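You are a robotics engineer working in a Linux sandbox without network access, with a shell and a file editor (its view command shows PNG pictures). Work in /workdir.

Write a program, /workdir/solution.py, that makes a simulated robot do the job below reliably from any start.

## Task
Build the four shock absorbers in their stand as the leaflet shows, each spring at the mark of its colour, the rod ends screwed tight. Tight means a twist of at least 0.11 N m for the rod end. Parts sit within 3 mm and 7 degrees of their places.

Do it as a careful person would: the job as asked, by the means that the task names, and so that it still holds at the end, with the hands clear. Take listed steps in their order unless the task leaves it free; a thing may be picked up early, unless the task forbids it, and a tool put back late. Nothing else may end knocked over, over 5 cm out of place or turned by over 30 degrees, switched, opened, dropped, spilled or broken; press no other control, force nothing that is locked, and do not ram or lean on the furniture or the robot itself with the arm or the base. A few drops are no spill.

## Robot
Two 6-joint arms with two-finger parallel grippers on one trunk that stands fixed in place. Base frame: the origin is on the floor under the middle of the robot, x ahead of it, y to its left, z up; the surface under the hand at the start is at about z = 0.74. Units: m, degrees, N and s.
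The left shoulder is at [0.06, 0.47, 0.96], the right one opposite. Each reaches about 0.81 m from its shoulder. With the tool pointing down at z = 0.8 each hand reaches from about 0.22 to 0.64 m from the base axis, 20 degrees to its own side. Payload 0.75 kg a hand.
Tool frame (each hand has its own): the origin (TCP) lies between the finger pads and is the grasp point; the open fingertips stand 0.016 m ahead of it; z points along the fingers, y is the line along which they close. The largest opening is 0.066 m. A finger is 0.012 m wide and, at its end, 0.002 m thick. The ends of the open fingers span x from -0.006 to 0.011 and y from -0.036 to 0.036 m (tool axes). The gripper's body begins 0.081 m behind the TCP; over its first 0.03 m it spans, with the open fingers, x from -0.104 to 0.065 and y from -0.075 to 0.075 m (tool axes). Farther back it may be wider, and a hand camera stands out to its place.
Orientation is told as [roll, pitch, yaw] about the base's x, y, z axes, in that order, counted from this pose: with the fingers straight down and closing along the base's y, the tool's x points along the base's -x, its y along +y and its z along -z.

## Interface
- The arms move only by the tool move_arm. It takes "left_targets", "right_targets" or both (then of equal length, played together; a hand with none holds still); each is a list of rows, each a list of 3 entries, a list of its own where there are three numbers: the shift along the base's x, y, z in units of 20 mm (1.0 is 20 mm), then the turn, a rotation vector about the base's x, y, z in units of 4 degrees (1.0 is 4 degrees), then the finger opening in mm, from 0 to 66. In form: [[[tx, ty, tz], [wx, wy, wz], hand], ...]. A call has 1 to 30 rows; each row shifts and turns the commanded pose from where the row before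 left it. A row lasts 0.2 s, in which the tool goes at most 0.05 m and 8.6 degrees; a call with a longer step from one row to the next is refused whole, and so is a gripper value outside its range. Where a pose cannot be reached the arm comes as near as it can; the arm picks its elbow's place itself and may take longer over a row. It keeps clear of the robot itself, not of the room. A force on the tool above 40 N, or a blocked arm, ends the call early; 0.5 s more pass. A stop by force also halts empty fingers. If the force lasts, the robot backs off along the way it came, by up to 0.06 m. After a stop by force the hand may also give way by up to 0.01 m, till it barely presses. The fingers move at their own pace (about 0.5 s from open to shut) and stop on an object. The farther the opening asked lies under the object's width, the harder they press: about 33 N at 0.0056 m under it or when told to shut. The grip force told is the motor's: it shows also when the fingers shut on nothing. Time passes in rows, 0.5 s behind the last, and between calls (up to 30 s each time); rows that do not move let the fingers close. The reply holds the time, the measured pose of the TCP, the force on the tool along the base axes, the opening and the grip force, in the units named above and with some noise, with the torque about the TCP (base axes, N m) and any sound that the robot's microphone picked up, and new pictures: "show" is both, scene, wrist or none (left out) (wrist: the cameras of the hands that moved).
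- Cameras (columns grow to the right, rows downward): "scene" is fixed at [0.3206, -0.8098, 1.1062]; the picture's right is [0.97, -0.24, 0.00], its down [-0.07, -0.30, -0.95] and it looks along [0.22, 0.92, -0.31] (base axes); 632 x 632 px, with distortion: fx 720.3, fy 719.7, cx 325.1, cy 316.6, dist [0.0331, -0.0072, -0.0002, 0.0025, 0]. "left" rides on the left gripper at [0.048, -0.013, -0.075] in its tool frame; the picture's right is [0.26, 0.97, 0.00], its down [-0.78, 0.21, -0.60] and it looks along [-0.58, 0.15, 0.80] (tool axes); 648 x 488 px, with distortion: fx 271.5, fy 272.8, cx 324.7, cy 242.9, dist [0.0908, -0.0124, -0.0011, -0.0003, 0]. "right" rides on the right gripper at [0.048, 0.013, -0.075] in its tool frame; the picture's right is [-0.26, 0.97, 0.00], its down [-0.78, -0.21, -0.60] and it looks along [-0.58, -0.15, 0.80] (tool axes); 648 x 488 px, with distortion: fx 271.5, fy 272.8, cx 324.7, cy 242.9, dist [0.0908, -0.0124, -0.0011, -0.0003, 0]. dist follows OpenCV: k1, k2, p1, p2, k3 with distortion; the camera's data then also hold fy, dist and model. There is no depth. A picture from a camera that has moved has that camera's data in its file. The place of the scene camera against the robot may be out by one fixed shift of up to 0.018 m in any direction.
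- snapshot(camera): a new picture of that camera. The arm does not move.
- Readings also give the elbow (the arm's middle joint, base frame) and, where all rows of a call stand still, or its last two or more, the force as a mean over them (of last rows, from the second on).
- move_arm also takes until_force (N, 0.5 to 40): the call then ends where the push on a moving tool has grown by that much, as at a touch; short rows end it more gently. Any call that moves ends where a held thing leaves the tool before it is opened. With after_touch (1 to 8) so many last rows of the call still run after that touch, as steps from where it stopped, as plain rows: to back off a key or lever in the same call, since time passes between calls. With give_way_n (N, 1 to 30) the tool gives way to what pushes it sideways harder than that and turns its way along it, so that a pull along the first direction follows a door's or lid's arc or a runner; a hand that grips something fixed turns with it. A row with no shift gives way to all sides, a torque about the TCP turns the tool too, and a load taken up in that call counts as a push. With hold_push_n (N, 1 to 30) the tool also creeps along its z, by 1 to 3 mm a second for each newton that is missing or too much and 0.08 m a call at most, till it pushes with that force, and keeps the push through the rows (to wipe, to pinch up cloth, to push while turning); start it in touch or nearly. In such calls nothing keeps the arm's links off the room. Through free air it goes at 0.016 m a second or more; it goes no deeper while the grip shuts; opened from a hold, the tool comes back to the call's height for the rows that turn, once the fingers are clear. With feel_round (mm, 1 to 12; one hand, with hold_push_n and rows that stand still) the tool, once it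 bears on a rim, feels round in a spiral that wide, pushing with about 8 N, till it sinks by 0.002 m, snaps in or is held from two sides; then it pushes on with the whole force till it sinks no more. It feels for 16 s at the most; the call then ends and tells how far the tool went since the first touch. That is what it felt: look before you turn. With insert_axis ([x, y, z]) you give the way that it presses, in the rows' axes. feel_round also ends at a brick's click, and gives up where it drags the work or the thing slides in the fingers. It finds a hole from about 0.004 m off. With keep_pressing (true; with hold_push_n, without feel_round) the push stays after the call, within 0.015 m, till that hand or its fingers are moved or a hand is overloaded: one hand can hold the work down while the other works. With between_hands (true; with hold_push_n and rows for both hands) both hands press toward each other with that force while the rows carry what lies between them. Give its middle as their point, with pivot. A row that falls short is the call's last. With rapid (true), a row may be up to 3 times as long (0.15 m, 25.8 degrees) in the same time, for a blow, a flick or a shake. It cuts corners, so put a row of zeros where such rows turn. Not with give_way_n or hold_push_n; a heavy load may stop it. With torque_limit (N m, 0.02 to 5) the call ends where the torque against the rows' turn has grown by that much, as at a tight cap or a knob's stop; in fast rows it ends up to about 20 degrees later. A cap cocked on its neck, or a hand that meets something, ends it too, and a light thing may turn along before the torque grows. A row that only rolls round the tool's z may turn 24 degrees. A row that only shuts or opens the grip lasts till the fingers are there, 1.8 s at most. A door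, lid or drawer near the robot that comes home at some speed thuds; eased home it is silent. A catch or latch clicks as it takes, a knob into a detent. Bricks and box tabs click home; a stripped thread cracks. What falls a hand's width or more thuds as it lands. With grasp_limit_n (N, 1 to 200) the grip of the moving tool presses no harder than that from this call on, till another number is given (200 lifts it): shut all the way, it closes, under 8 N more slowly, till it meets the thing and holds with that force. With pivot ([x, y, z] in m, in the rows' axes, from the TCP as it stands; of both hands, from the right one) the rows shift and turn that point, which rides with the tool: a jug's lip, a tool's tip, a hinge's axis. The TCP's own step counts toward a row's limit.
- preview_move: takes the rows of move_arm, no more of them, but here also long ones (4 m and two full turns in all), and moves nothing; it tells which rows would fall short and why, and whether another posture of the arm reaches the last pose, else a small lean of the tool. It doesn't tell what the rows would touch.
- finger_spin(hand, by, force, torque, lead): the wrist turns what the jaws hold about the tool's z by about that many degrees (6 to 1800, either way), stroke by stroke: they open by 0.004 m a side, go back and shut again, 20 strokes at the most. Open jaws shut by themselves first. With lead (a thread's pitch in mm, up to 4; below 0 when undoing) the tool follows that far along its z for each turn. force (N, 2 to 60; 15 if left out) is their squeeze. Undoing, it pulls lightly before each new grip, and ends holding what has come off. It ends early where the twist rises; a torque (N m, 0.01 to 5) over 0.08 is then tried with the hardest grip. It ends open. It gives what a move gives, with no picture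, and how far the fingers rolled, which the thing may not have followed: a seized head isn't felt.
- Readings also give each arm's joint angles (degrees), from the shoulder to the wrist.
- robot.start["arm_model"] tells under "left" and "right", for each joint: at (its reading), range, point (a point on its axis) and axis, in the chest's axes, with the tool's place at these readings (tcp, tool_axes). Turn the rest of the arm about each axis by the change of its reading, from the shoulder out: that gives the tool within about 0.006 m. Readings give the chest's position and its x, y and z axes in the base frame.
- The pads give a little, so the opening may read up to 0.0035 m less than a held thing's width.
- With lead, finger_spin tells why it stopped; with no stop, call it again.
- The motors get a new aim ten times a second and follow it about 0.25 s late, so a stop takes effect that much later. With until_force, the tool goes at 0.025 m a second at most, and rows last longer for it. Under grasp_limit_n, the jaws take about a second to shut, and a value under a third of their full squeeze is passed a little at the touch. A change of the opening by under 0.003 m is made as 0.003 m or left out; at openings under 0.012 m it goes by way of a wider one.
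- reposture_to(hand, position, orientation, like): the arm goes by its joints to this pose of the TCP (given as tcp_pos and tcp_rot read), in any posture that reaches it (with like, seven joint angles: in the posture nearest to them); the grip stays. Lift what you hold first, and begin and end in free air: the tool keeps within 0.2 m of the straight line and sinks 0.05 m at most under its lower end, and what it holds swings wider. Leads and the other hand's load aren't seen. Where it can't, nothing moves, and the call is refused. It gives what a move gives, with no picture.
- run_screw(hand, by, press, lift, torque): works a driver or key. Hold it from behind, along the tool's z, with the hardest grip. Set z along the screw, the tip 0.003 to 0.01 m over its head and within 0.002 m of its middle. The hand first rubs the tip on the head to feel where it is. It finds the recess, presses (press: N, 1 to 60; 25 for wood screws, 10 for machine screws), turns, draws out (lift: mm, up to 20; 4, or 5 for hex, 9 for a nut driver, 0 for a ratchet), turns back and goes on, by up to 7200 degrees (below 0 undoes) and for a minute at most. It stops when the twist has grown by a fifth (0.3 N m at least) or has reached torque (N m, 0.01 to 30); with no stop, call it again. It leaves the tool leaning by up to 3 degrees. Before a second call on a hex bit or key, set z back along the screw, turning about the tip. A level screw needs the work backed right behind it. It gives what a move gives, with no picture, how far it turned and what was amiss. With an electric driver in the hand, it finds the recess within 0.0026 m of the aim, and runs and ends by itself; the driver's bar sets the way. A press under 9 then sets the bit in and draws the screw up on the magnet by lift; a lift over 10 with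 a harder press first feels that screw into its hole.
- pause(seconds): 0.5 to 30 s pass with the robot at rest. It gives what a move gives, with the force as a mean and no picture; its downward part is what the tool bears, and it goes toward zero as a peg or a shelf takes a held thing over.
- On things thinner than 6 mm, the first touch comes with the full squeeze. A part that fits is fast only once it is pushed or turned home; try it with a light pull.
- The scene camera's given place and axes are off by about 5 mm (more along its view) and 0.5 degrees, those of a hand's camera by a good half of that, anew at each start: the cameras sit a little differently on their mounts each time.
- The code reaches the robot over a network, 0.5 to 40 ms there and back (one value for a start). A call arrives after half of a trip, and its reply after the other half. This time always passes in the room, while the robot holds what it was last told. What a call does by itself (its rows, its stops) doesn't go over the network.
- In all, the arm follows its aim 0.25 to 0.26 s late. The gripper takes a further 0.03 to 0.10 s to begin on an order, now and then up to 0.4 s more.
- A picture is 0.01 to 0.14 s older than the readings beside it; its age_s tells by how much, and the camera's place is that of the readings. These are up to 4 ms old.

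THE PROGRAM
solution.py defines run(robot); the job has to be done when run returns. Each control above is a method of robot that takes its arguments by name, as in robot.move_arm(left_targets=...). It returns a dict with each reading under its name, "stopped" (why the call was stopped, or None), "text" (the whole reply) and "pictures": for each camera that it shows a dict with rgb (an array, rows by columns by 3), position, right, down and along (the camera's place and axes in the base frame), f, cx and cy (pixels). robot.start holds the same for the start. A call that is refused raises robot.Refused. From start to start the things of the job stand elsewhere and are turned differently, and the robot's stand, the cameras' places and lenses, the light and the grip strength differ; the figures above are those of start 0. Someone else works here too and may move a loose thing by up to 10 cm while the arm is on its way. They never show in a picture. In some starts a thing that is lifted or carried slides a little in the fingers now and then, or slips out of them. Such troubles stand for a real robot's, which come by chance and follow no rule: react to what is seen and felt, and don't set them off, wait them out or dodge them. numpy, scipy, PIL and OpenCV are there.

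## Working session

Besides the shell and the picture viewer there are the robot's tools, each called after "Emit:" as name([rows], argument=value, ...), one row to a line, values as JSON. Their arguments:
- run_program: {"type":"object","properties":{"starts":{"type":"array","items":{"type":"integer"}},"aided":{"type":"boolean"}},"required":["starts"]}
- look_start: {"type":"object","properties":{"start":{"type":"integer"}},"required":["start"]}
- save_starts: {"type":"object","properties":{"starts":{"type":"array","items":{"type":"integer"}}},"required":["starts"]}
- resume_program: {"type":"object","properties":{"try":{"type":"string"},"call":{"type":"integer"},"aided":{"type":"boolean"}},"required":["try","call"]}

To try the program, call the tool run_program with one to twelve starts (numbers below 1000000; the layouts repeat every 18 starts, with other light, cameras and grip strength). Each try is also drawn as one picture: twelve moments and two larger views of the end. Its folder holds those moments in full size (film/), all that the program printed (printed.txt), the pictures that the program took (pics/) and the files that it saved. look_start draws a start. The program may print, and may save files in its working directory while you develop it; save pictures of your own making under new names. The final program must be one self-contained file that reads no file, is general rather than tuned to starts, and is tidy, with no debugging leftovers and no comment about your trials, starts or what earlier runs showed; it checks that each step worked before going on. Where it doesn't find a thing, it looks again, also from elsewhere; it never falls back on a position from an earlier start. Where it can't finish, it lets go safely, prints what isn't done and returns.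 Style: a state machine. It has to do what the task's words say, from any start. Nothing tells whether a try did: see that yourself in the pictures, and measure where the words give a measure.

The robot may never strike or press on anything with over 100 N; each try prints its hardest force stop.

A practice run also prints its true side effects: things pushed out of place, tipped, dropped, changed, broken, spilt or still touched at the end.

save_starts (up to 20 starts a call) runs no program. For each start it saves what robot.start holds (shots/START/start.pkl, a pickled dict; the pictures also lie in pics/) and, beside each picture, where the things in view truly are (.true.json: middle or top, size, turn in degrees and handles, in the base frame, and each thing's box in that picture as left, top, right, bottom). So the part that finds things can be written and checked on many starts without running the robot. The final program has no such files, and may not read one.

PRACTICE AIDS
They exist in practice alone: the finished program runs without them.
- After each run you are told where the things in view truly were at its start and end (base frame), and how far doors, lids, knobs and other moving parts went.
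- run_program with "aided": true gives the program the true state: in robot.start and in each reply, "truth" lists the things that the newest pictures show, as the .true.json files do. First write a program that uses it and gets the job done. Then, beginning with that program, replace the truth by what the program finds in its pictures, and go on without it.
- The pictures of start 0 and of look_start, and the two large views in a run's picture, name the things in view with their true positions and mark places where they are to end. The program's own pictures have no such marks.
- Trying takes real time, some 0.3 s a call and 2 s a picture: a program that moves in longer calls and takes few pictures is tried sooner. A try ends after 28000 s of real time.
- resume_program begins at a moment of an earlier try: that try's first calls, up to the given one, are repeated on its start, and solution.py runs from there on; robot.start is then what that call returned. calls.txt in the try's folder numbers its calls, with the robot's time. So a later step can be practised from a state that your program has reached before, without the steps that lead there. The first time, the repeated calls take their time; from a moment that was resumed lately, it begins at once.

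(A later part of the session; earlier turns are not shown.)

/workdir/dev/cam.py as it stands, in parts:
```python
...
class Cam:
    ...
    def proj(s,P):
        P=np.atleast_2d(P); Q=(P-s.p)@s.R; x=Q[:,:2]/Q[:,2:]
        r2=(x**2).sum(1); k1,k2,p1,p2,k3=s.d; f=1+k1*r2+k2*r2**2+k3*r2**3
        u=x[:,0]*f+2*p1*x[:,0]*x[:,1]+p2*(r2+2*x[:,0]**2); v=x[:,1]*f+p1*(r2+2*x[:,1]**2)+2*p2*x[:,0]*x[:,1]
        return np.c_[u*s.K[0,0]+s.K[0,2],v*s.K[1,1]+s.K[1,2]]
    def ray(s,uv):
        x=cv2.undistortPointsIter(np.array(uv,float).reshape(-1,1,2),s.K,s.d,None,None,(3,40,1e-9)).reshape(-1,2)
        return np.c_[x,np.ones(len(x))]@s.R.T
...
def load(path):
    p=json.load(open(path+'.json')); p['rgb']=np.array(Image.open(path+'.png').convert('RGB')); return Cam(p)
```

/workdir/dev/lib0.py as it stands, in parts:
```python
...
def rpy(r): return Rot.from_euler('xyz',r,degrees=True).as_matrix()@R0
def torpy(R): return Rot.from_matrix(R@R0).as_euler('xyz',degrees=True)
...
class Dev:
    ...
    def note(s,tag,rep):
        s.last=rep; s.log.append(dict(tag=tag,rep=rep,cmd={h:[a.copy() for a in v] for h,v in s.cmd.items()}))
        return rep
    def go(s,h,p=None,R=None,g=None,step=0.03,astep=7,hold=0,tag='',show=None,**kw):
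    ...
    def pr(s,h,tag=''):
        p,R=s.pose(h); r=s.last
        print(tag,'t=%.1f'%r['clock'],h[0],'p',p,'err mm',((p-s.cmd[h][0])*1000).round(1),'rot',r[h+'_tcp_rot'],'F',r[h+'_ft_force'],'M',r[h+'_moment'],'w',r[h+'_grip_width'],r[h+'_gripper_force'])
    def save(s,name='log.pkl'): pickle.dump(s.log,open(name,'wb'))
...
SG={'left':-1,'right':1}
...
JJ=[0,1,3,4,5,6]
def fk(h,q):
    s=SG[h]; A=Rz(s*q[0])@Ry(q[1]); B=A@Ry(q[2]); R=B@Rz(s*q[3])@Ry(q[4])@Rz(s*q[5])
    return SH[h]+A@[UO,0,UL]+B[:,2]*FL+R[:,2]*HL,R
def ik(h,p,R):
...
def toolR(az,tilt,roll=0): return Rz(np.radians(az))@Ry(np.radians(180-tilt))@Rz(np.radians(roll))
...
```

Emit:
run_program(starts=[0,3], aided=true)

```text
start 0: the program ran to its end; ended at 66 s after 66 calls; force stops 0; side effects: none; picture: runs/003_start0/film.png
truly, at the start (base frame, m): shock damper middle [0.489, 0.146, 0.766], turned -90.0 degrees; preload collar middle [0.389, 0.193, 0.753], turned -85.0 degrees; coil spring middle [0.572, -0.075, 0.778], turned -75.0 degrees; spring cup middle [0.386, 0.033, 0.756], turned 118.0 degrees; shock damper middle [0.489, 0.194, 0.766], turned -90.0 degrees; preload collar middle [0.561, 0.03, 0.753], turned 138.0 degrees; coil spring middle [0.552, -0.172, 0.778], turned -90.0 degrees; spring cup middle [0.354, -0.019, 0.756], turned -120.0 degrees; shock damper middle [0.489, 0.242, 0.766], turned -90.0 degrees; preload collar middle [0.393, 0.247, 0.753], turned 37.0 degrees; coil spring middle [0.552, -0.22, 0.778], turned -90.0 degrees; spring cup middle [0.622, -0.211, 0.756], turned -2.0 degrees; shock damper middle [0.489, 0.29, 0.766], turned -90.0 degrees; preload collar middle [0.372, 0.29, 0.753], turned -90.0 degrees; coil spring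 middle [0.525, -0.285, 0.778], turned 163.0 degrees; spring cup middle [0.478, -0.342, 0.747], turned -9.0 degrees
truly, at the end (base frame, m): shock damper middle [0.489, 0.146, 0.766], turned -90.0 degrees; preload collar middle [0.389, 0.193, 0.753], turned -85.0 degrees; coil spring middle [0.572, -0.075, 0.778], turned -75.0 degrees; spring cup middle [0.386, 0.033, 0.756], turned 118.0 degrees; shock damper middle [0.489, 0.194, 0.766], turned -90.0 degrees; preload collar middle [0.561, 0.03, 0.753], turned 138.0 degrees; coil spring middle [0.552, -0.172, 0.778], turned -90.0 degrees; spring cup middle [0.354, -0.019, 0.756], turned -120.0 degrees; shock damper middle [0.489, 0.242, 0.766], turned -90.0 degrees; preload collar middle [0.393, 0.247, 0.753], turned 37.0 degrees; coil spring middle [0.552, -0.22, 0.778], turned -90.0 degrees; spring cup middle [0.622, -0.211, 0.756], turned -2.0 degrees; shock damper middle [0.489, 0.29, 0.766], turned -90.0 degrees; preload collar middle [0.372, 0.29, 0.753], turned -90.0 degrees; coil spring middle [0.525, -0.285, 0.778], turned 163.0 degrees; spring cup middle [0.478, -0.342, 0.747], turned -9.0 degrees
 t=2.2 l p [0.4197 0.1429 0.8814] err mm [-0.3  2.9  1.4] rot [-0.4, -24.8, -41.7] F [0.0, -0.9, 4.4] M [0.23, 0.16, -0.06] w 0.066 0.1
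 t=4.5 r p [ 0.4178 -0.119   0.8751] err mm [-2.2  1.  -4.9] rot [1.2, -23.7, 44.1] F [11.1, 11.5, -2.7] M [-0.27, 0.15, 0.06] w 0.066 0.1
{'left': array([ 0.7438,  0.3272,  1.8219, -0.0086,  0.5562,  0.0171]), 'right': array([ 0.772 ,  0.3651,  1.7604, -0.0031,  0.5798,  0.0063])}
time 90.00133275985718

start 3: the program ran to its end; ended at 64 s after 66 calls; force stops 0; side effects: none; picture: runs/003_start3/film.png
truly, at the start (base frame, m): shock damper middle [0.439, 0.196, 0.766], turned -90.0 degrees; preload collar middle [0.528, -0.004, 0.753], turned -128.0 degrees; coil spring middle [0.459, -0.085, 0.778], turned 167.0 degrees; spring cup middle [0.324, 0.079, 0.756], turned 20.0 degrees; shock damper middle [0.439, 0.244, 0.766], turned -90.0 degrees; coil spring middle [0.525, -0.107, 0.778], turned -5.0 degrees; spring cup middle [0.367, 0.145, 0.756], turned -72.0 degrees; shock damper middle [0.439, 0.292, 0.766], turned -90.0 degrees; coil spring middle [0.502, -0.189, 0.778], turned 119.0 degrees; spring cup middle [0.422, -0.17, 0.756], turned -90.0 degrees; shock damper middle [0.439, 0.34, 0.766], turned -90.0 degrees; preload collar middle [0.292, 0.337, 0.753], turned 15.0 degrees; coil spring middle [0.456, -0.286, 0.769], turned -74.0 degrees; spring cup middle [0.371, -0.277, 0.747], turned -133.0 degrees; rod end middle [0.342, -0.074, 0.761], turned -90.0 degrees; rod end middle [0.312, -0.114, 0.754], turned -33.0 degrees
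truly, at the end (base frame, m): shock damper middle [0.439, 0.196, 0.766], turned -90.0 degrees; preload collar middle [0.528, -0.004, 0.753], turned -128.0 degrees; coil spring middle [0.459, -0.085, 0.778], turned 167.0 degrees; spring cup middle [0.324, 0.079, 0.756], turned 20.0 degrees; shock damper middle [0.439, 0.244, 0.766], turned -90.0 degrees; coil spring middle [0.525, -0.107, 0.778], turned -5.0 degrees; spring cup middle [0.367, 0.145, 0.756], turned -72.0 degrees; shock damper middle [0.439, 0.292, 0.766], turned -90.0 degrees; coil spring middle [0.502, -0.189, 0.778], turned 119.0 degrees; spring cup middle [0.422, -0.17, 0.756], turned -90.0 degrees; shock damper middle [0.439, 0.34, 0.766], turned -90.0 degrees; preload collar middle [0.292, 0.337, 0.753], turned 15.0 degrees; coil spring middle [0.456, -0.286, 0.769], turned -74.0 degrees; spring cup middle [0.371, -0.277, 0.747], turned -133.0 degrees; rod end middle [0.342, -0.074, 0.761], turned -90.0 degrees; rod end middle [0.312, -0.114, 0.754], turned -33.0 degrees
 t=2.6 l p [0.4172 0.1435 0.8787] err mm [-2.8  3.5 -1.3] rot [-0.3, -24.5, -41.5] F [-9.1, 7.6, 2.3] M [0.15, 0.29, 0.07] w 0.066 0.1
 t=4.9 r p [ 0.4181 -0.1222  0.8761] err mm [-1.9 -2.2 -3.9] rot [1.2, -23.7, 43.6] F [10.6, 10.2, -2.6] M [-0.29, 0.24, 0.05] w 0.066 0.0
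{'left': array([ 0.7438,  0.3272,  1.8219, -0.0086,  0.5562,  0.0171]), 'right': array([ 0.772 ,  0.3651,  1.7604, -0.0031,  0.5798,  0.0063])}
time 88.2773015499115
```

```bash
cd /workdir/dev; ls ../runs; cat > an2.py <<'EOF'
from lib0 import *
import sys
np.set_printoptions(precision=2,suppress=True,linewidth=200,formatter={'float':lambda x:'%5.2f'%x})
L=pickle.load(open(sys.argv[1]+'/log.pkl','rb'))
for i,l in enumerate(L[2:]):
    r=l['rep']; o=''
    for h in('left','right'):
        q=ik(h,np.array(r[h+'_tcp_pos']),rpy(r[h+'_tcp_rot'])); qc=ik(h,*l['cmd'][h])
        o+=str(np.degrees(q-qc))
    print(i+2,'%-6s'%l['tag'],o)
EOF
python3 an2.py $(ls -d ../runs/*start0|tail -1)
```

```text
002_start0
003_start0
003_start3
2 pre    [-0.35  1.31  0.07  2.03  0.21 -1.81][-0.64  0.65 -0.86  3.39  1.44 -3.49]
3 up     [-0.58  1.05  0.33  1.73 -0.05 -2.17][-0.80  0.39 -0.70  3.15  1.39 -3.59]
4 up     [-0.49  0.75  0.63  1.38 -0.29 -2.03][-0.75  0.10 -0.35  3.05  1.11 -3.51]
5 up     [-0.35  0.45  0.93  1.38 -0.08 -1.36][-0.79 -0.14 -0.15  2.92  0.90 -3.58]
6 up     [-0.36  0.18  1.14  1.24 -0.26 -1.40][-0.59 -0.41  0.11  2.68  1.09 -2.91]
7 up     [-0.36 -0.03  1.24  0.89 -0.40 -1.24][-0.74 -0.68  0.18  2.84  1.06 -3.14]
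8 up     [-0.41 -0.28  0.95  0.91 -0.09 -1.37][-0.79 -0.65  0.19  3.07  1.09 -3.34]
9 up     [-0.48 -0.45  0.72  1.44  0.17 -1.67][-0.60 -0.76  0.19  2.67  1.05 -2.89]
10 up     [-0.32 -0.40  0.56  1.07  0.43 -1.27][-0.78 -0.62  0.03  2.93  1.14 -3.13]
11 up     [-0.38 -0.47  0.79  1.16  0.04 -1.54][-0.80 -0.74  0.26  2.80  0.77 -3.18]
12 up     [-0.31 -0.48  0.80  1.06  0.08 -1.45][-0.93 -0.64  0.21  2.95  0.77 -3.20]
13 up     [-0.31 -0.46  0.77  1.06  0.09 -1.45][-0.92 -0.65  0.24  2.96  0.65 -3.20]
14 down   [-0.11 -0.29  0.62  1.26  0.17 -1.25][-0.71 -0.45  0.02  3.22  0.88 -3.14]
15 down   [ 0.02 -0.09  0.41  1.33  0.08 -1.01][-0.51 -0.21 -0.20  3.07  0.94 -2.65]
16 down   [-0.13  0.08  0.21  1.40  0.31 -1.20][-0.46 -0.04 -0.42  3.24  1.21 -3.46]
17 down   [-0.01  0.31  0.01  1.64  0.28 -1.29][-0.55  0.18 -0.61  3.48  1.38 -3.56]
18 down   [-0.15  0.51 -0.12  1.72  0.21 -1.46][-0.33  0.35 -0.51  2.74  1.09 -2.92]
19 down   [-0.12  0.66  0.23  1.86  0.11 -1.37][-0.58  0.57 -0.53  3.16  0.99 -3.13]
20 down   [ 0.08  0.86  0.24  1.30 -0.03 -0.98][-0.44  0.70 -0.50  2.99  1.01 -3.04]
21 down   [ 0.14  0.95  0.03  0.97  0.28 -0.80][-0.30  0.71 -0.56  2.93  1.15 -2.95]
22 down   [ 0.07  0.83  0.03  1.23  0.29 -0.89][-0.20  0.75 -0.73  2.96  1.38 -2.60]
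23 down   [ 0.13  0.96 -0.03  1.09  0.40 -0.88][-0.29  0.71 -0.77  3.00  1.63 -2.71]
24 down   [-0.07  1.07 -0.19  1.55  0.44 -1.35][-0.38  0.59 -0.55  2.98  1.20 -3.03]
25 big    [ 0.05 -0.48  1.03  0.50 -0.35 -0.56][-0.58 -0.87  0.36  2.70  0.85 -3.13]
26 big    [ 0.12 -0.43  1.04  0.46 -0.49 -0.59][-0.51 -0.99  0.72  2.15  0.53 -2.65]
27 big    [-0.05  1.08 -0.20  1.26  0.31 -0.74][-0.13  0.69 -0.38  2.64  0.91 -2.12]
28 big    [-0.14  1.03 -0.27  1.53  0.65 -0.83][-0.32  0.49 -0.61  3.34  1.36 -2.99]
29 big    [-0.04 -0.36  0.80  0.96 -0.14 -1.03][-0.25 -0.80  0.23  1.91  0.99 -2.17]
30 pre    [ 0.06 -0.45  0.85  0.31 -0.28 -0.51][-0.42 -0.75  0.30  1.97  0.90 -2.48]
31 pre    [-0.17  1.09 -0.07  1.50  0.48 -1.24][-0.44  0.93 -1.09  2.32  1.58 -1.94]
32 dither [-0.25  0.76  0.03  1.07  0.30 -1.04][-0.36  0.26 -0.09  2.37  1.05 -2.47]
33 pre    [-0.26  1.06  0.12  1.67  0.11 -1.49][-0.40  0.87 -0.96  2.96  1.60 -2.92]
34 pre    [-0.22 -0.65  1.33  0.94 -0.59 -1.01][-0.31 -0.88  0.51  2.07  0.80 -2.27]
35 dither [-0.12  0.21  0.33  1.05 -0.05 -1.00][-0.39 -0.20 -0.01  2.46  1.14 -2.66]
36 pre    [-0.29 -0.41  0.64  0.96 -0.10 -1.46][-0.48 -1.08  1.03  2.26  0.30 -2.63]
37 pre    [-0.45  1.16 -0.58  1.85  0.81 -1.51][-0.18  0.49 -0.22  2.79  1.34 -2.01]
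38 dither [ 0.10  0.42  0.26  0.58  0.11 -0.49][-0.47  0.07  0.01  2.22  1.24 -2.17]
39 pre    [-0.10  1.55 -0.44  1.66  0.19 -1.07][-0.32  0.94 -0.90  2.70  1.28 -2.18]
40 pre    [-0.20 -0.29  0.92  1.20 -0.44 -1.30][-0.39 -0.38  0.08  2.13  0.82 -2.39]
41 dither [-0.34  0.46  0.48  1.61  0.05 -1.67][-0.33  0.22  0.16  2.28  0.95 -2.28]
42 j0     [-0.68  0.49  0.48  1.64  0.03 -1.74][-0.55  0.19  0.26  2.57  0.59 -2.64]
43 j0     [-0.32  0.49  0.40  1.05  0.20 -0.99][-0.49  0.22  0.14  2.52  0.67 -2.55]
44 j0     [-0.58  0.45  0.37  1.78  0.28 -2.04][-0.62  0.23  0.33  2.50  0.68 -2.73]
45 j0     [-0.39  0.41  0.45  1.37  0.24 -1.42][-0.71  0.15  0.48  2.56  0.80 -2.86]
46 j1     [-0.40 -0.88  0.53  1.59 -0.05 -1.61][-0.75 -1.34  0.46  2.86  0.82 -3.06]
47 j1     [-0.34  0.80  0.62  1.35 -0.13 -1.36][-0.73  0.43  0.42  2.30  0.98 -2.57]
48 j1     [-0.35  0.68  0.76  1.14 -0.35 -1.20][-0.70  0.76  0.38  2.34  0.98 -2.39]
49 j1     [-0.38 -0.57  0.75  1.40 -0.39 -1.26][-0.72 -0.77  0.33  3.01  0.89 -3.33]
50 j2     [-0.26 -0.41  0.21  0.89 -0.31 -0.62][-0.72 -0.67 -0.77  2.54  0.97 -2.85]
51 j2     [-0.29 -0.28  1.02  1.11 -0.04 -1.11][-0.69 -0.63  0.25  2.74  1.22 -2.80]
52 j2     [-0.23 -0.25  0.95  1.40 -0.00 -1.31][-0.61 -0.52 -0.00  2.44  1.24 -2.38]
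53 j2     [-0.25 -0.23 -0.23  1.15 -0.04 -1.20][-0.64 -0.54 -1.09  2.33  1.35 -2.59]
54 j3     [-0.27 -0.19 -0.13  0.59  0.07 -0.79][-0.71 -0.45 -0.80  2.65  1.27 -2.99]
55 j3     [-0.26 -0.18 -0.10  1.93  0.18 -1.69][-0.64 -0.47 -0.69  2.77  1.08 -2.42]
56 j3     [-0.28 -0.18  0.01  1.63  0.05 -1.05][-0.66 -0.43 -0.70  3.29  1.13 -2.89]
57 j3     [-0.25 -0.18 -0.06  0.84  0.14 -1.03][-0.68 -0.42 -0.72  2.33  1.17 -2.82]
58 j4     [-0.26 -0.15 -0.06  1.20 -0.09 -1.33][-0.67 -0.43 -0.66  2.36  1.12 -2.60]
59 j4     [-0.25 -0.18  0.18  1.49  0.20 -1.67][-0.66 -0.42 -0.68  2.52  1.53 -2.59]
60 j4     [-0.22 -0.13  0.09  1.24  0.34 -1.18][-0.65 -0.43 -0.45  2.92  1.02 -3.15]
61 j4     [-0.22 -0.12  0.13  1.24 -0.21 -1.17][-0.64 -0.40 -0.43  2.81  0.87 -2.91]
62 j5     [-0.25 -0.07  0.16  0.89 -0.03 -1.04][-0.63 -0.40 -0.43  2.65  0.87 -2.73]
63 j5     [-0.26 -0.02  0.15  1.37  0.26 -1.21][-0.68 -0.39 -0.38  2.84  0.81 -2.97]
64 j5     [-0.23  0.02  0.09  0.97  0.29 -0.53][-0.62 -0.36 -0.45  2.64  1.17 -2.69]
65 j5     [-0.23  0.01  0.11  1.21  0.18 -1.32][-0.61 -0.38 -0.24  2.59  0.66 -2.89]
```

```bash
cd /workdir/dev; cat > an2.py <<'EOF'
from lib0 import *
import sys
np.set_printoptions(precision=2,suppress=True,linewidth=200,formatter={'float':lambda x:'%5.2f'%x})
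L=pickle.load(open(sys.argv[1]+'/log.pkl','rb'))
h='right'
q0=np.degrees(ik(h,*L[13]['cmd'][h]))
for i,l in enumerate(L):
    if not(8<i<20 or i>40): continue
    r=l['rep']; o=''
    qc=np.degrees(ik(h,*l['cmd'][h])); q=np.array(r[h+'_joint angles'])[JJ]
    p,R=fk(h,np.radians(q))
    print(i,'%-4s'%l['tag'],'%.1f'%r['clock'],qc-q0,q-q0,(np.array(r[h+'_tcp_pos'])-p)*1000,r[h+'_moment'])
EOF
python3 an2.py ../runs/003_start3
```

```text
9 up   10.9 [-0.75 -0.75  0.75 -0.75 -0.75 -0.75] [-1.23 -1.72  1.24  1.38  0.08 -3.16] [ 0.39 -0.34 -0.41] [0.22, -0.29, 0.05]
10 up   11.6 [-0.50 -0.50  0.50 -0.50 -0.50 -0.50] [-1.03 -1.62  1.24  1.68  0.08 -3.06] [ 0.26 -0.13 -0.56] [0.17, -0.36, 0.06]
11 up   12.4 [-0.25 -0.25  0.25 -0.25 -0.25 -0.25] [-0.73 -1.32  0.94  2.08  0.28 -2.96] [ 0.24 -0.11 -0.26] [0.19, -0.34, 0.03]
12 up   13.1 [ 0.00  0.00  0.00  0.00  0.00  0.00] [-0.43 -1.02  0.74  2.18  0.38 -1.96] [ 0.36  0.05  0.10] [0.3, -0.21, -0.01]
13 up   13.8 [ 0.00  0.00  0.00  0.00  0.00  0.00] [-0.43 -1.02  0.74  2.18  0.38 -1.96] [ 0.46  0.15  0.20] [0.19, -0.07, -0.04]
14 down 14.6 [-0.20 -0.20  0.20 -0.20 -0.20 -0.20] [-0.53 -1.02  0.64  2.38  0.38 -2.86] [-0.12 -0.02 -0.41] [0.09, -0.17, 0.05]
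15 down 15.3 [-0.40 -0.40  0.40 -0.40 -0.40 -0.40] [-0.73 -1.02  0.64  2.48  0.38 -3.16] [-0.10  0.29 -0.32] [0.28, -0.2, -0.05]
16 down 16.0 [-0.60 -0.60  0.60 -0.60 -0.60 -0.60] [-0.83 -1.02  0.64  1.88  0.48 -3.06] [-0.14  0.28 -0.24] [0.04, 0.12, -0.07]
17 down 16.8 [-0.80 -0.80  0.80 -0.80 -0.80 -0.80] [-1.13 -1.02  0.64  1.88  0.48 -3.36] [ 0.26 -0.03 -0.24] [0.05, -0.17, 0.05]
18 down 17.5 [-1.00 -1.00  1.00 -1.00 -1.00 -1.00] [-1.23 -1.02  0.74  1.58  0.28 -3.36] [ 0.63  0.21  0.18] [-0.17, 0.34, -0.04]
19 down 18.2 [-1.20 -1.20  1.20 -1.20 -1.20 -1.20] [-1.43 -1.02  0.84  1.38  0.08 -3.36] [ 0.04  0.05 -0.12] [-0.11, 0.24, -0.07]
41 dither 45.8 [ 0.00  0.00  0.00  0.00  0.00  0.00] [-0.43 -0.12  0.24  2.38  1.28 -2.46] [-0.19  0.08 -0.46] [0.26, -0.25, -0.01]
42 j0   46.5 [ 2.50  0.00  0.00 -0.00 -0.00  0.00] [ 1.77 -0.12  0.24  2.78  1.18 -2.96] [ 0.11  0.21  0.27] [0.0, -0.09, 0.02]
43 j0   47.3 [ 0.00  0.00  0.00  0.00  0.00  0.00] [-0.33 -0.12  0.24  2.18  0.88 -2.26] [ 0.50  0.10  0.29] [0.05, -0.1, 0.01]
44 j0   48.1 [-2.50  0.00  0.00  0.00 -0.00  0.00] [-2.93 -0.12  0.04  2.28  1.28 -2.26] [ 0.19  0.59  0.38] [0.23, -0.31, 0.02]
45 j0   48.8 [ 0.00  0.00  0.00  0.00  0.00  0.00] [-0.43 -0.12 -0.16  2.48  1.38 -2.46] [ 0.16 -0.40  0.03] [0.2, -0.32, 0.0]
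46 j1   49.6 [-0.00  2.50  0.00  0.00 -0.00 -0.00] [-0.43  1.48 -0.06  2.18  0.88 -2.46] [ 0.55  0.26 -0.05] [-0.21, 0.32, -0.01]
47 j1   50.3 [ 0.00  0.00  0.00  0.00  0.00  0.00] [-0.43  0.68 -0.06  2.28  1.08 -2.46] [ 0.55  0.08 -0.13] [-0.28, 0.21, 0.04]
48 j1   51.0 [ 0.00 -2.50 -0.00  0.00 -0.00  0.00] [-0.43 -1.72 -0.06  2.48  0.98 -2.56] [ 0.17  0.16  0.07] [0.05, -0.22, -0.01]
49 j1   51.8 [ 0.00  0.00  0.00  0.00  0.00  0.00] [-0.43 -0.82 -0.06  2.58  1.08 -2.66] [ 0.53  0.08  0.18] [-0.25, 0.29, 0.0]
50 j2   52.5 [ 0.00  0.00  2.50  0.00 -0.00  0.00] [-0.53 -0.82  2.04  2.58  0.98 -2.96] [-0.47 -0.06 -0.08] [-0.04, 0.09, -0.02]
51 j2   53.2 [ 0.00  0.00  0.00  0.00  0.00  0.00] [-0.53 -0.62  0.24  2.38  1.18 -2.56] [ 0.06  0.61  0.56] [-0.26, 0.15, 0.03]
52 j2   54.0 [ 0.00  0.00 -2.50 -0.00 -0.00 -0.00] [-0.53 -0.62 -2.36  2.38  1.18 -2.76] [ 0.01  0.44  0.58] [0.18, -0.08, -0.07]
53 j2   54.7 [ 0.00  0.00  0.00  0.00  0.00  0.00] [-0.53 -0.62 -0.56  2.48  1.18 -2.86] [-0.10  0.12 -0.10] [-0.29, 0.19, 0.05]
54 j3   55.4 [ 0.00  0.00  0.00  2.50  0.00  0.00] [-0.53 -0.62 -0.36  4.48  1.18 -2.46] [ 0.28  0.41  0.20] [-0.19, 0.1, 0.09]
55 j3   56.1 [ 0.00  0.00  0.00  0.00  0.00  0.00] [-0.53 -0.62 -0.36  2.28  1.18 -1.96] [-0.22  0.22 -0.09] [0.28, -0.23, -0.05]
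56 j3   56.9 [ 0.00  0.00  0.00 -2.50 -0.00  0.00] [-0.53 -0.62 -0.36  0.48  1.18 -2.76] [-0.04  0.01 -0.13] [-0.04, 0.11, -0.06]
57 j3   57.6 [ 0.00  0.00  0.00  0.00  0.00  0.00] [-0.53 -0.62 -0.36  2.28  1.18 -2.56] [-0.12  0.22 -0.19] [-0.15, 0.04, 0.04]
58 j4   58.4 [ 0.00  0.00  0.00 -0.00  2.50  0.00] [-0.53 -0.62 -0.36  2.08  3.28 -2.46] [-0.31  0.19 -0.34] [0.29, -0.2, -0.01]
59 j4   59.1 [ 0.00  0.00  0.00  0.00  0.00  0.00] [-0.53 -0.62 -0.26  2.38  1.38 -2.56] [ 0.11  0.30 -0.11] [-0.22, 0.32, 0.0]
60 j4   59.8 [ 0.00  0.00  0.00 -0.00 -2.50  0.00] [-0.53 -0.62 -0.26  2.68 -1.02 -2.86] [-0.05  0.38  0.04] [-0.23, 0.29, 0.04]
61 j4   60.6 [ 0.00  0.00  0.00  0.00  0.00  0.00] [-0.53 -0.62 -0.26  2.68  0.68 -2.86] [ 0.05  0.70  0.04] [0.22, -0.21, -0.01]
62 j5   61.3 [ 0.00  0.00  0.00  0.00  0.00  2.50] [-0.43 -0.62 -0.16  2.18  0.78 -0.16] [ 0.36 -0.40 -0.38] [-0.27, 0.22, 0.03]
63 j5   62.0 [ 0.00  0.00  0.00  0.00  0.00  0.00] [-0.43 -0.62 -0.16  2.28  0.78 -2.26] [ 0.29 -0.44 -0.59] [0.19, -0.31, 0.0]
64 j5   62.9 [ 0.00  0.00  0.00  0.00  0.00 -2.50] [-0.43 -0.62 -0.16  2.38  0.78 -4.66] [ 0.12 -0.49 -0.69] [0.19, -0.34, 0.0]
65 j5   63.8 [ 0.00  0.00  0.00  0.00  0.00  0.00] [-0.43 -0.62 -0.16  2.18  0.78 -2.16] [-0.14 -0.20 -0.78] [0.3, -0.21, -0.06]
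```

```bash
cd /workdir/dev; ls ../runs/003_start0/pics/*right.png | tr '\n' ' '; python3 -c "
from PIL import Image
import glob
W=Image.new('RGB',(648*3,488*2))
for i,n in enumerate([sorted(glob.glob(f'../runs/003_start{s}/pics/*{h}.png'))[1] for s in (0,3) for h in('left','right')]):
    W.paste(Image.open(n),((i%2)*648,(i//2)*488))
W=W.crop((0,0,1296,976))
W.save('/tmp/a.png')
Image.open('../runs/002_start0/pics/060_right.png').crop((140,20,540,260)).resize((1600,960),Image.LANCZOS).save('/tmp/b.png')
"
```

```text
../runs/003_start0/pics/000_right.png ../runs/003_start0/pics/016_right.png ../runs/003_start0/pics/032_right.png ../runs/003_start0/pics/034_right.png ../runs/003_start0/pics/038_right.png ../runs/003_start0/pics/042_right.png ../runs/003_start0/pics/052_right.png ../runs/003_start0/pics/055_right.png ../runs/003_start0/pics/066_right.png ../runs/003_start0/pics/068_right.png 
```

View /tmp/a.png

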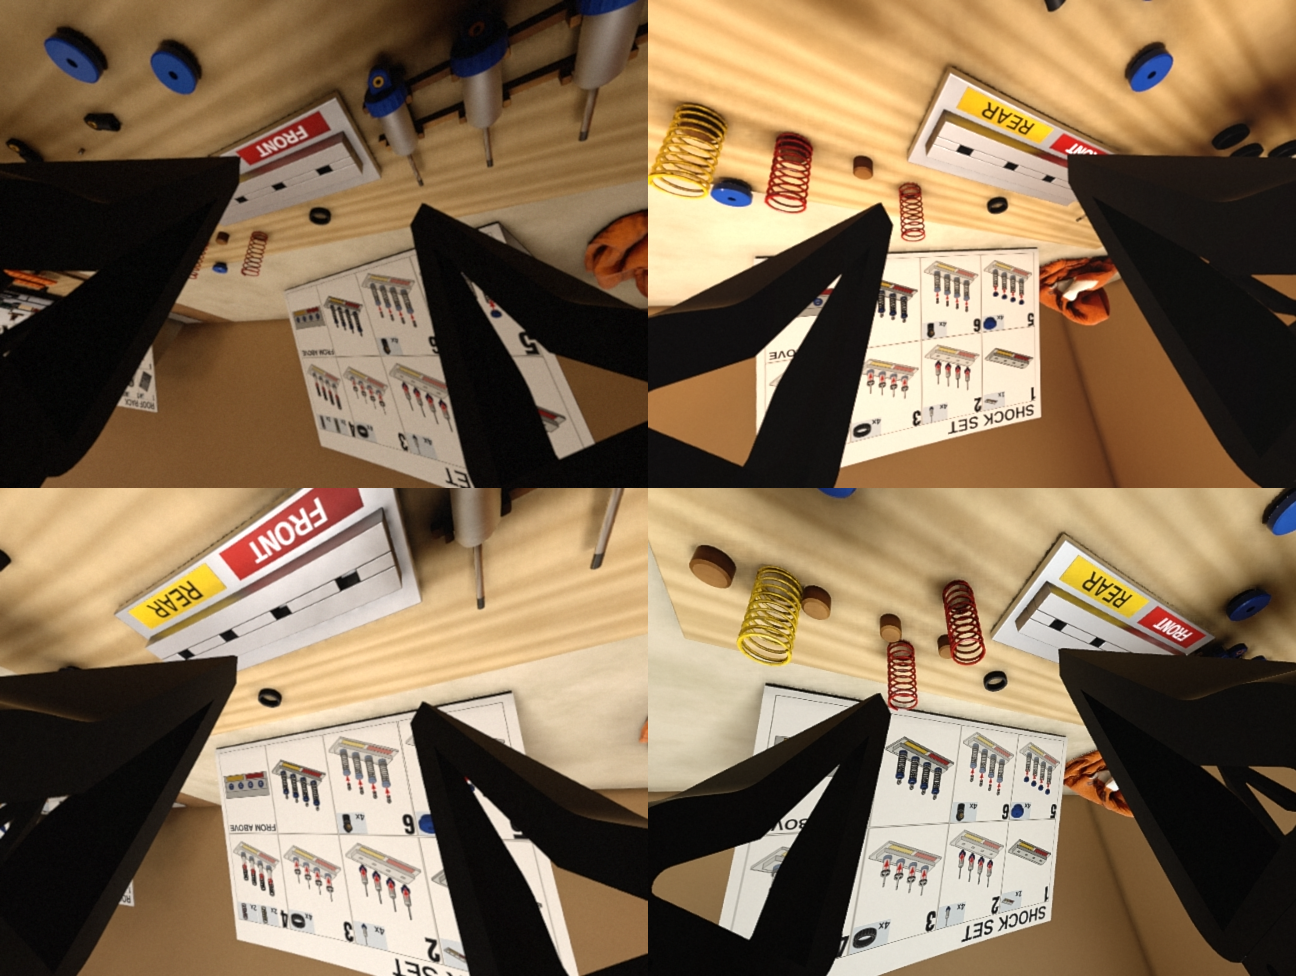

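View /tmp/b.png

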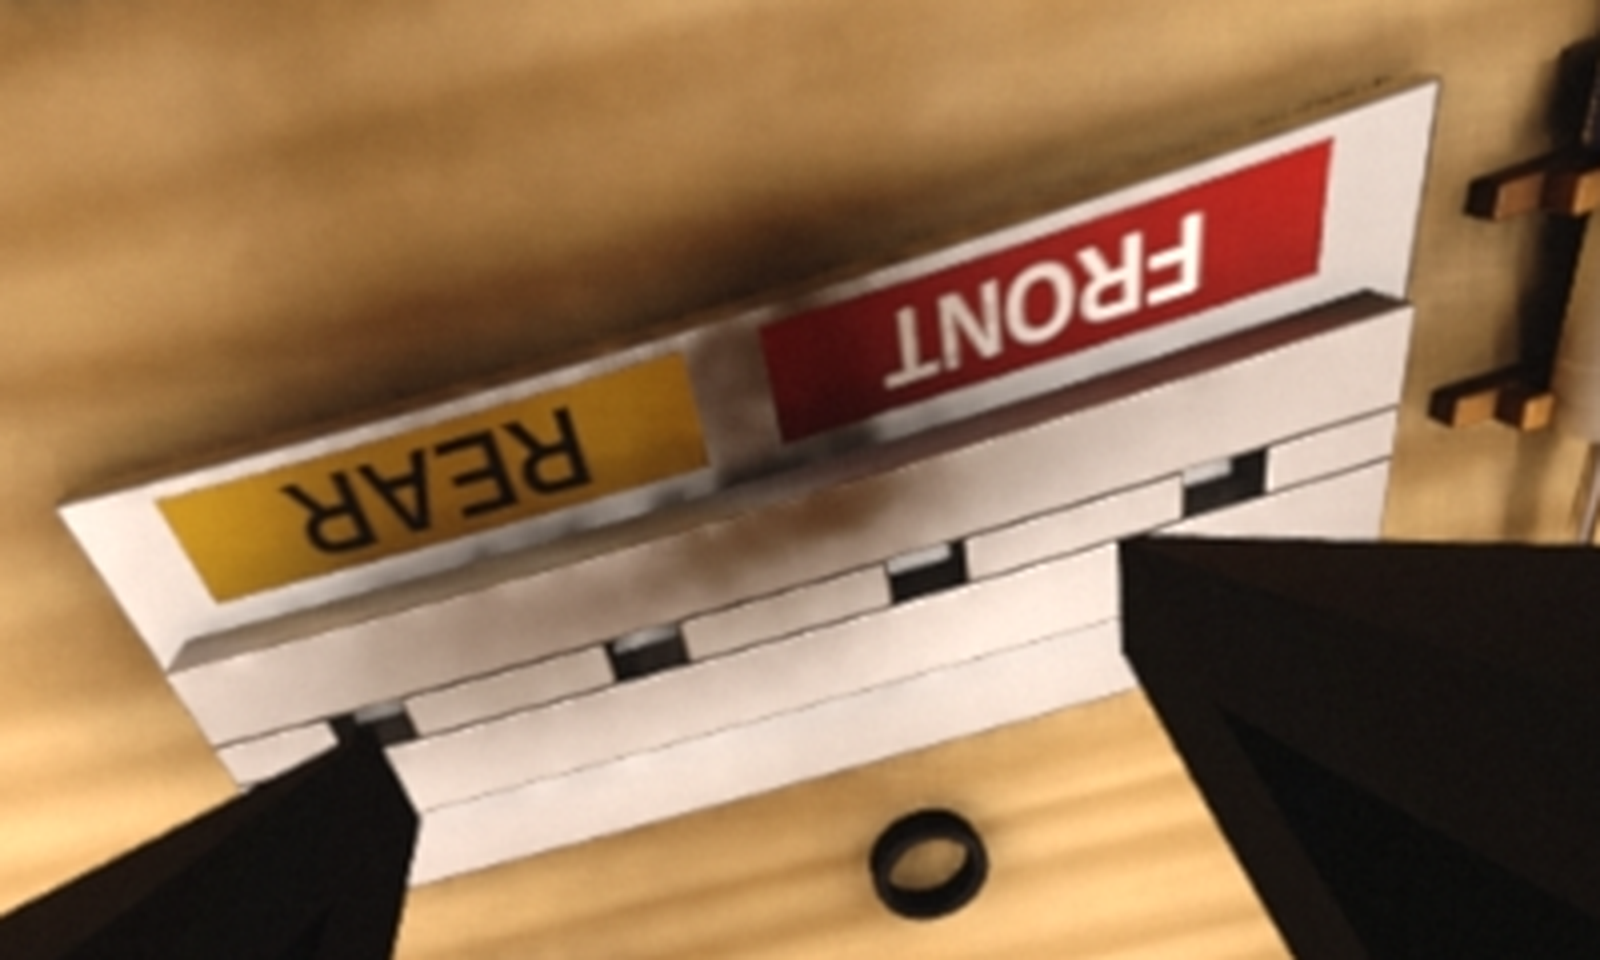

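```bash
cd /workdir/dev; cat > an3.py <<'EOF'
from cam import *
from scipy.optimize import least_squares
import glob
np.set_printoptions(precision=2,suppress=True,linewidth=200,formatter={'float':lambda x:'%6.2f'%x})
for s,xl in((0,0.70),(3,0.65)):
  for h in('left','right'):
    F=sorted(glob.glob(f'../runs/003_start{s}/pics/*{h}.png'))[1:]
    C=[load(f[:-4]) for f in F]; g=[cv2.cvtColor(c.rgb,cv2.COLOR_RGB2GRAY) for c in C]
    m=cv2.erode((cv2.GaussianBlur(g[0],(0,0),4)>45).astype('u1'),np.ones((25,25)))
    pts=cv2.goodFeaturesToTrack(g[0],400,0.02,5,mask=m); uv=pts[:,0]
    r=C[0].ray(uv); t1=(0.755-C[0].p[2])/r[:,2]; t1[t1<0]=9
    n=np.array([1,0,-0.36]); t2=(np.array([xl,0,0.74])-C[0].p)@n/(r@n)
    P=C[0].p+r*np.minimum(t1,t2)[:,None]
    print(s,h,len(P))
    for i in range(1,len(C)):
        q,st,er=cv2.calcOpticalFlowPyrLK(g[0],g[i],pts,None,winSize=(15,15),maxLevel=2)
        c=C[i]; p0,Ra=c.p.copy(),c.R.copy()
        def f(x):
            c.p=p0+x[:3]/1000; c.R=Rot.from_rotvec(np.radians(x[3:])).as_matrix()@Ra
            return (c.proj(P)-q[:,0]).ravel()
        o=least_squares(f,np.zeros(6),loss='cauchy',f_scale=0.3)
        print('  read d',(p0-C[0].p)*1000,np.degrees(Rot.from_matrix(Ra@C[0].R.T).as_rotvec()),' hidden d',o.x,'%.2f'%np.median(abs(o.fun)))
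EOF
python3 an3.py
```

```text
0 left 282
  read d [  0.70  -4.50  -6.70] [  0.20   0.87   0.47]  hidden d [ -0.49  -0.12  -1.19  -0.20  -0.07   0.07] 0.21
  read d [ -1.00  -1.90  -0.70] [ -0.08   0.03   0.11]  hidden d [  0.16   0.40  -0.29  -0.02  -0.11  -0.15] 0.13
  read d [  1.60  -2.60  -5.40] [  0.36   0.64   0.39]  hidden d [ -0.20   0.56  -0.95  -0.15  -0.08  -0.00] 0.24
  read d [  0.60  -2.90  -2.90] [ -0.11   0.24   0.20]  hidden d [  0.03   0.16  -0.67  -0.09  -0.08   0.03] 0.17
  read d [  0.60  -1.20  -5.20] [  0.34   0.67   0.43]  hidden d [ -0.36   0.43  -0.74  -0.10  -0.11  -0.02] 0.12
  read d [  0.50  -0.80  -4.90] [  0.31   0.75   0.27]  hidden d [ -0.01   0.25  -0.65  -0.09  -0.10   0.01] 0.19
  read d [  1.80  -4.20   1.90] [ -0.87   0.10   0.23]  hidden d [  0.58   0.04   0.21  -0.06   0.08   0.06] 0.23
  read d [  2.30  -3.10   1.60] [ -0.32  -0.30   0.18]  hidden d [  0.94   0.40  -0.01   0.06  -0.01   0.04] 0.17
0 right 400
  read d [ -3.10   5.60  -7.30] [ -0.51   0.86   0.00]  hidden d [ -0.52  -0.16  -0.68   0.11  -0.00  -0.13] 0.34
  read d [ -3.20   2.10   0.90] [ -0.41  -0.19   0.36]  hidden d [  0.19  -0.30  -0.44   0.10   0.04   0.01] 0.10
  read d [ -2.40   2.90  -5.10] [ -0.84   0.53   0.22]  hidden d [ -0.55  -0.25  -1.04   0.17  -0.03  -0.04] 0.24
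  read d [ -2.50   2.10  -2.40] [ -0.58   0.32   0.34]  hidden d [ -0.03  -0.02  -0.86   0.14   0.01  -0.01] 0.19
  read d [ -1.80   1.90  -5.70] [ -0.59   0.48   0.09]  hidden d [ -0.69  -0.02  -1.12   0.12  -0.09  -0.01] 0.19
  read d [ -2.30  -0.80  -7.00] [ -0.95   0.75   0.12]  hidden d [ -0.73  -0.02  -0.82   0.04  -0.16  -0.07] 0.24
  read d [  0.90   4.30   3.10] [  0.38  -0.09  -0.26]  hidden d [  0.62  -0.04  -0.71   0.12   0.09   0.01] 0.18
  read d [  1.50   2.80   2.70] [ -0.10  -0.48   0.26]  hidden d [  0.55   0.40  -1.00   0.11   0.04   0.06] 0.17
3 left 400
  read d [  3.20  -3.70  -7.60] [  0.46   1.18   0.29]  hidden d [ -1.67  -1.73  -1.75  -0.08   0.01  -0.03] 0.18
  read d [  1.20  -0.60  -0.50] [  0.08  -0.25  -0.12]  hidden d [  0.75   1.56  -0.25   0.01  -0.18  -0.03] 0.07
  read d [  1.70  -2.60  -5.40] [  0.45   0.73   0.19]  hidden d [ -0.50  -0.04  -0.83  -0.05  -0.07  -0.00] 0.10
  read d [  0.90  -3.00  -3.50] [  0.20   0.46   0.05]  hidden d [ -0.47   0.03  -0.71  -0.05  -0.07   0.02] 0.09
  read d [  0.40  -3.40  -3.90] [  0.11   0.33   0.15]  hidden d [ -0.37   0.10  -0.71  -0.06  -0.08   0.02] 0.12
  read d [  2.10  -0.80  -3.70] [  0.11   0.55   0.21]  hidden d [  0.28   0.82  -0.76   0.04  -0.08   0.14] 0.10
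  read d [  3.20  -4.00   1.80] [ -0.66   0.09   0.38]  hidden d [ -0.19  -0.08  -0.19  -0.13   0.08   0.14] 0.09
  read d [  3.30  -3.10   1.40] [ -0.26  -0.02   0.02]  hidden d [  0.32   0.58  -0.48   0.19  -0.21  -0.11] 0.08
3 right 400
  read d [  1.80   2.70  -6.90] [ -0.77   1.16   0.09]  hidden d [ -2.62   2.45  -1.87   0.08   0.22   0.01] 0.21
  read d [  1.20   1.20   0.10] [ -0.12   0.06   0.67]  hidden d [  1.34  -1.90   0.92  -0.29  -0.35  -0.08] 0.07
  read d [  1.30   1.30  -4.60] [ -0.87   0.86   0.31]  hidden d [ -0.48   0.13  -0.37   0.04  -0.06  -0.04] 0.12
  read d [  1.30   1.30  -2.30] [ -0.40   0.58   0.32]  hidden d [ -0.31  -0.06  -0.21   0.02  -0.04  -0.01] 0.06
  read d [  0.40   1.00  -4.40] [ -0.66   0.58   0.42]  hidden d [ -0.63   0.10  -0.39   0.02  -0.08  -0.05] 0.10
  read d [  0.90   0.90  -2.80] [ -0.72   0.82   0.40]  hidden d [  0.63  -0.95  -0.25  -0.01  -0.05  -0.19] 0.08
  read d [  2.70   2.20   1.70] [ -0.02   0.15  -0.03]  hidden d [ -0.04   0.40   0.40   0.06   0.11  -0.06] 0.12
  read d [  2.80   1.80   1.60] [ -0.22  -0.01   0.54]  hidden d [  0.19  -0.24   0.11  -0.11  -0.06   0.08] 0.07
```

```bash
cd /workdir/dev; cat >> lib0.py <<'EOF'
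LIM=np.radians([[-175,175],[-104,70],[2,178],[-175,175],[-105,126],[-175,175]])
CAMP={'left':np.array([0.048,-0.013,-0.075]),'right':np.array([0.048,0.013,-0.075])}
def okq(h,p,R,m=3):
    q=ik(h,p,R)
    return q is not None and (q>LIM[:,0]+np.radians(m)).all() and (q<LIM[:,1]-np.radians(m)).all() and q[2]>np.radians(35) and q[4]>np.radians(12)
def repo(D,h,p,R):
    D.note('repo',D.r.reposture_to(hand=h,position=list(p),orientation=list(torpy(R)))); D.cmd[h]=[np.array(p,float),R]
EOF
cat > e3.py <<'EOF'
def run(robot):
    D=Dev(robot); t0=time.time()
    d=[t['centre'] for t in robot.start['truth'] if 'damper' in t['name']]; d=min(d,key=lambda c:c[1])
    S=np.array([d[0]-0.01,d[1]-0.136,0.76])
    rng=np.random.default_rng(int(abs(robot.start['left_tcp_pos'][1])*1e4))
    park={'left':np.array([0.30,0.40,1.0]),'right':np.array([0.30,-0.40,1.0])}
    for h in('right','left'):
        repo(D,h,park[h],toolR(0,0)); D.pr(h,'repo')
    for h in('right','left'):
        V=[]
        while len(V)<12:
            R=toolR(SG[h]*rng.uniform(-10,80),rng.uniform(0,45),rng.uniform(-50,50))
            v=np.array([rng.uniform(-0.5,-0.1),rng.uniform(-0.3,0.3)-0.12*SG[h],1]); v/=np.linalg.norm(v)
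            p=S-R@(CAMP[h]+v*rng.uniform(0.17,0.33))
            if p[2]>0.86 and (p+R@[0.065,0,-0.081])[2]>0.88 and okq(h,p,R) and abs(ik(h,p,R)[3])<1.2: V.append((p,R))
        V.sort(key=lambda a:ik(h,*a)[5])
        for p,R in V:
            D.go(h,p,R,step=0.045,astep=8,hold=2,show='wrist',tag='view'); D.pr(h)
        D.go(h,park[h],toolR(0,0),step=0.045)
    print('time',time.time()-t0)
    D.save()
EOF
cat lib0.py e3.py > ../solution.py
```

```text
(no output)
```

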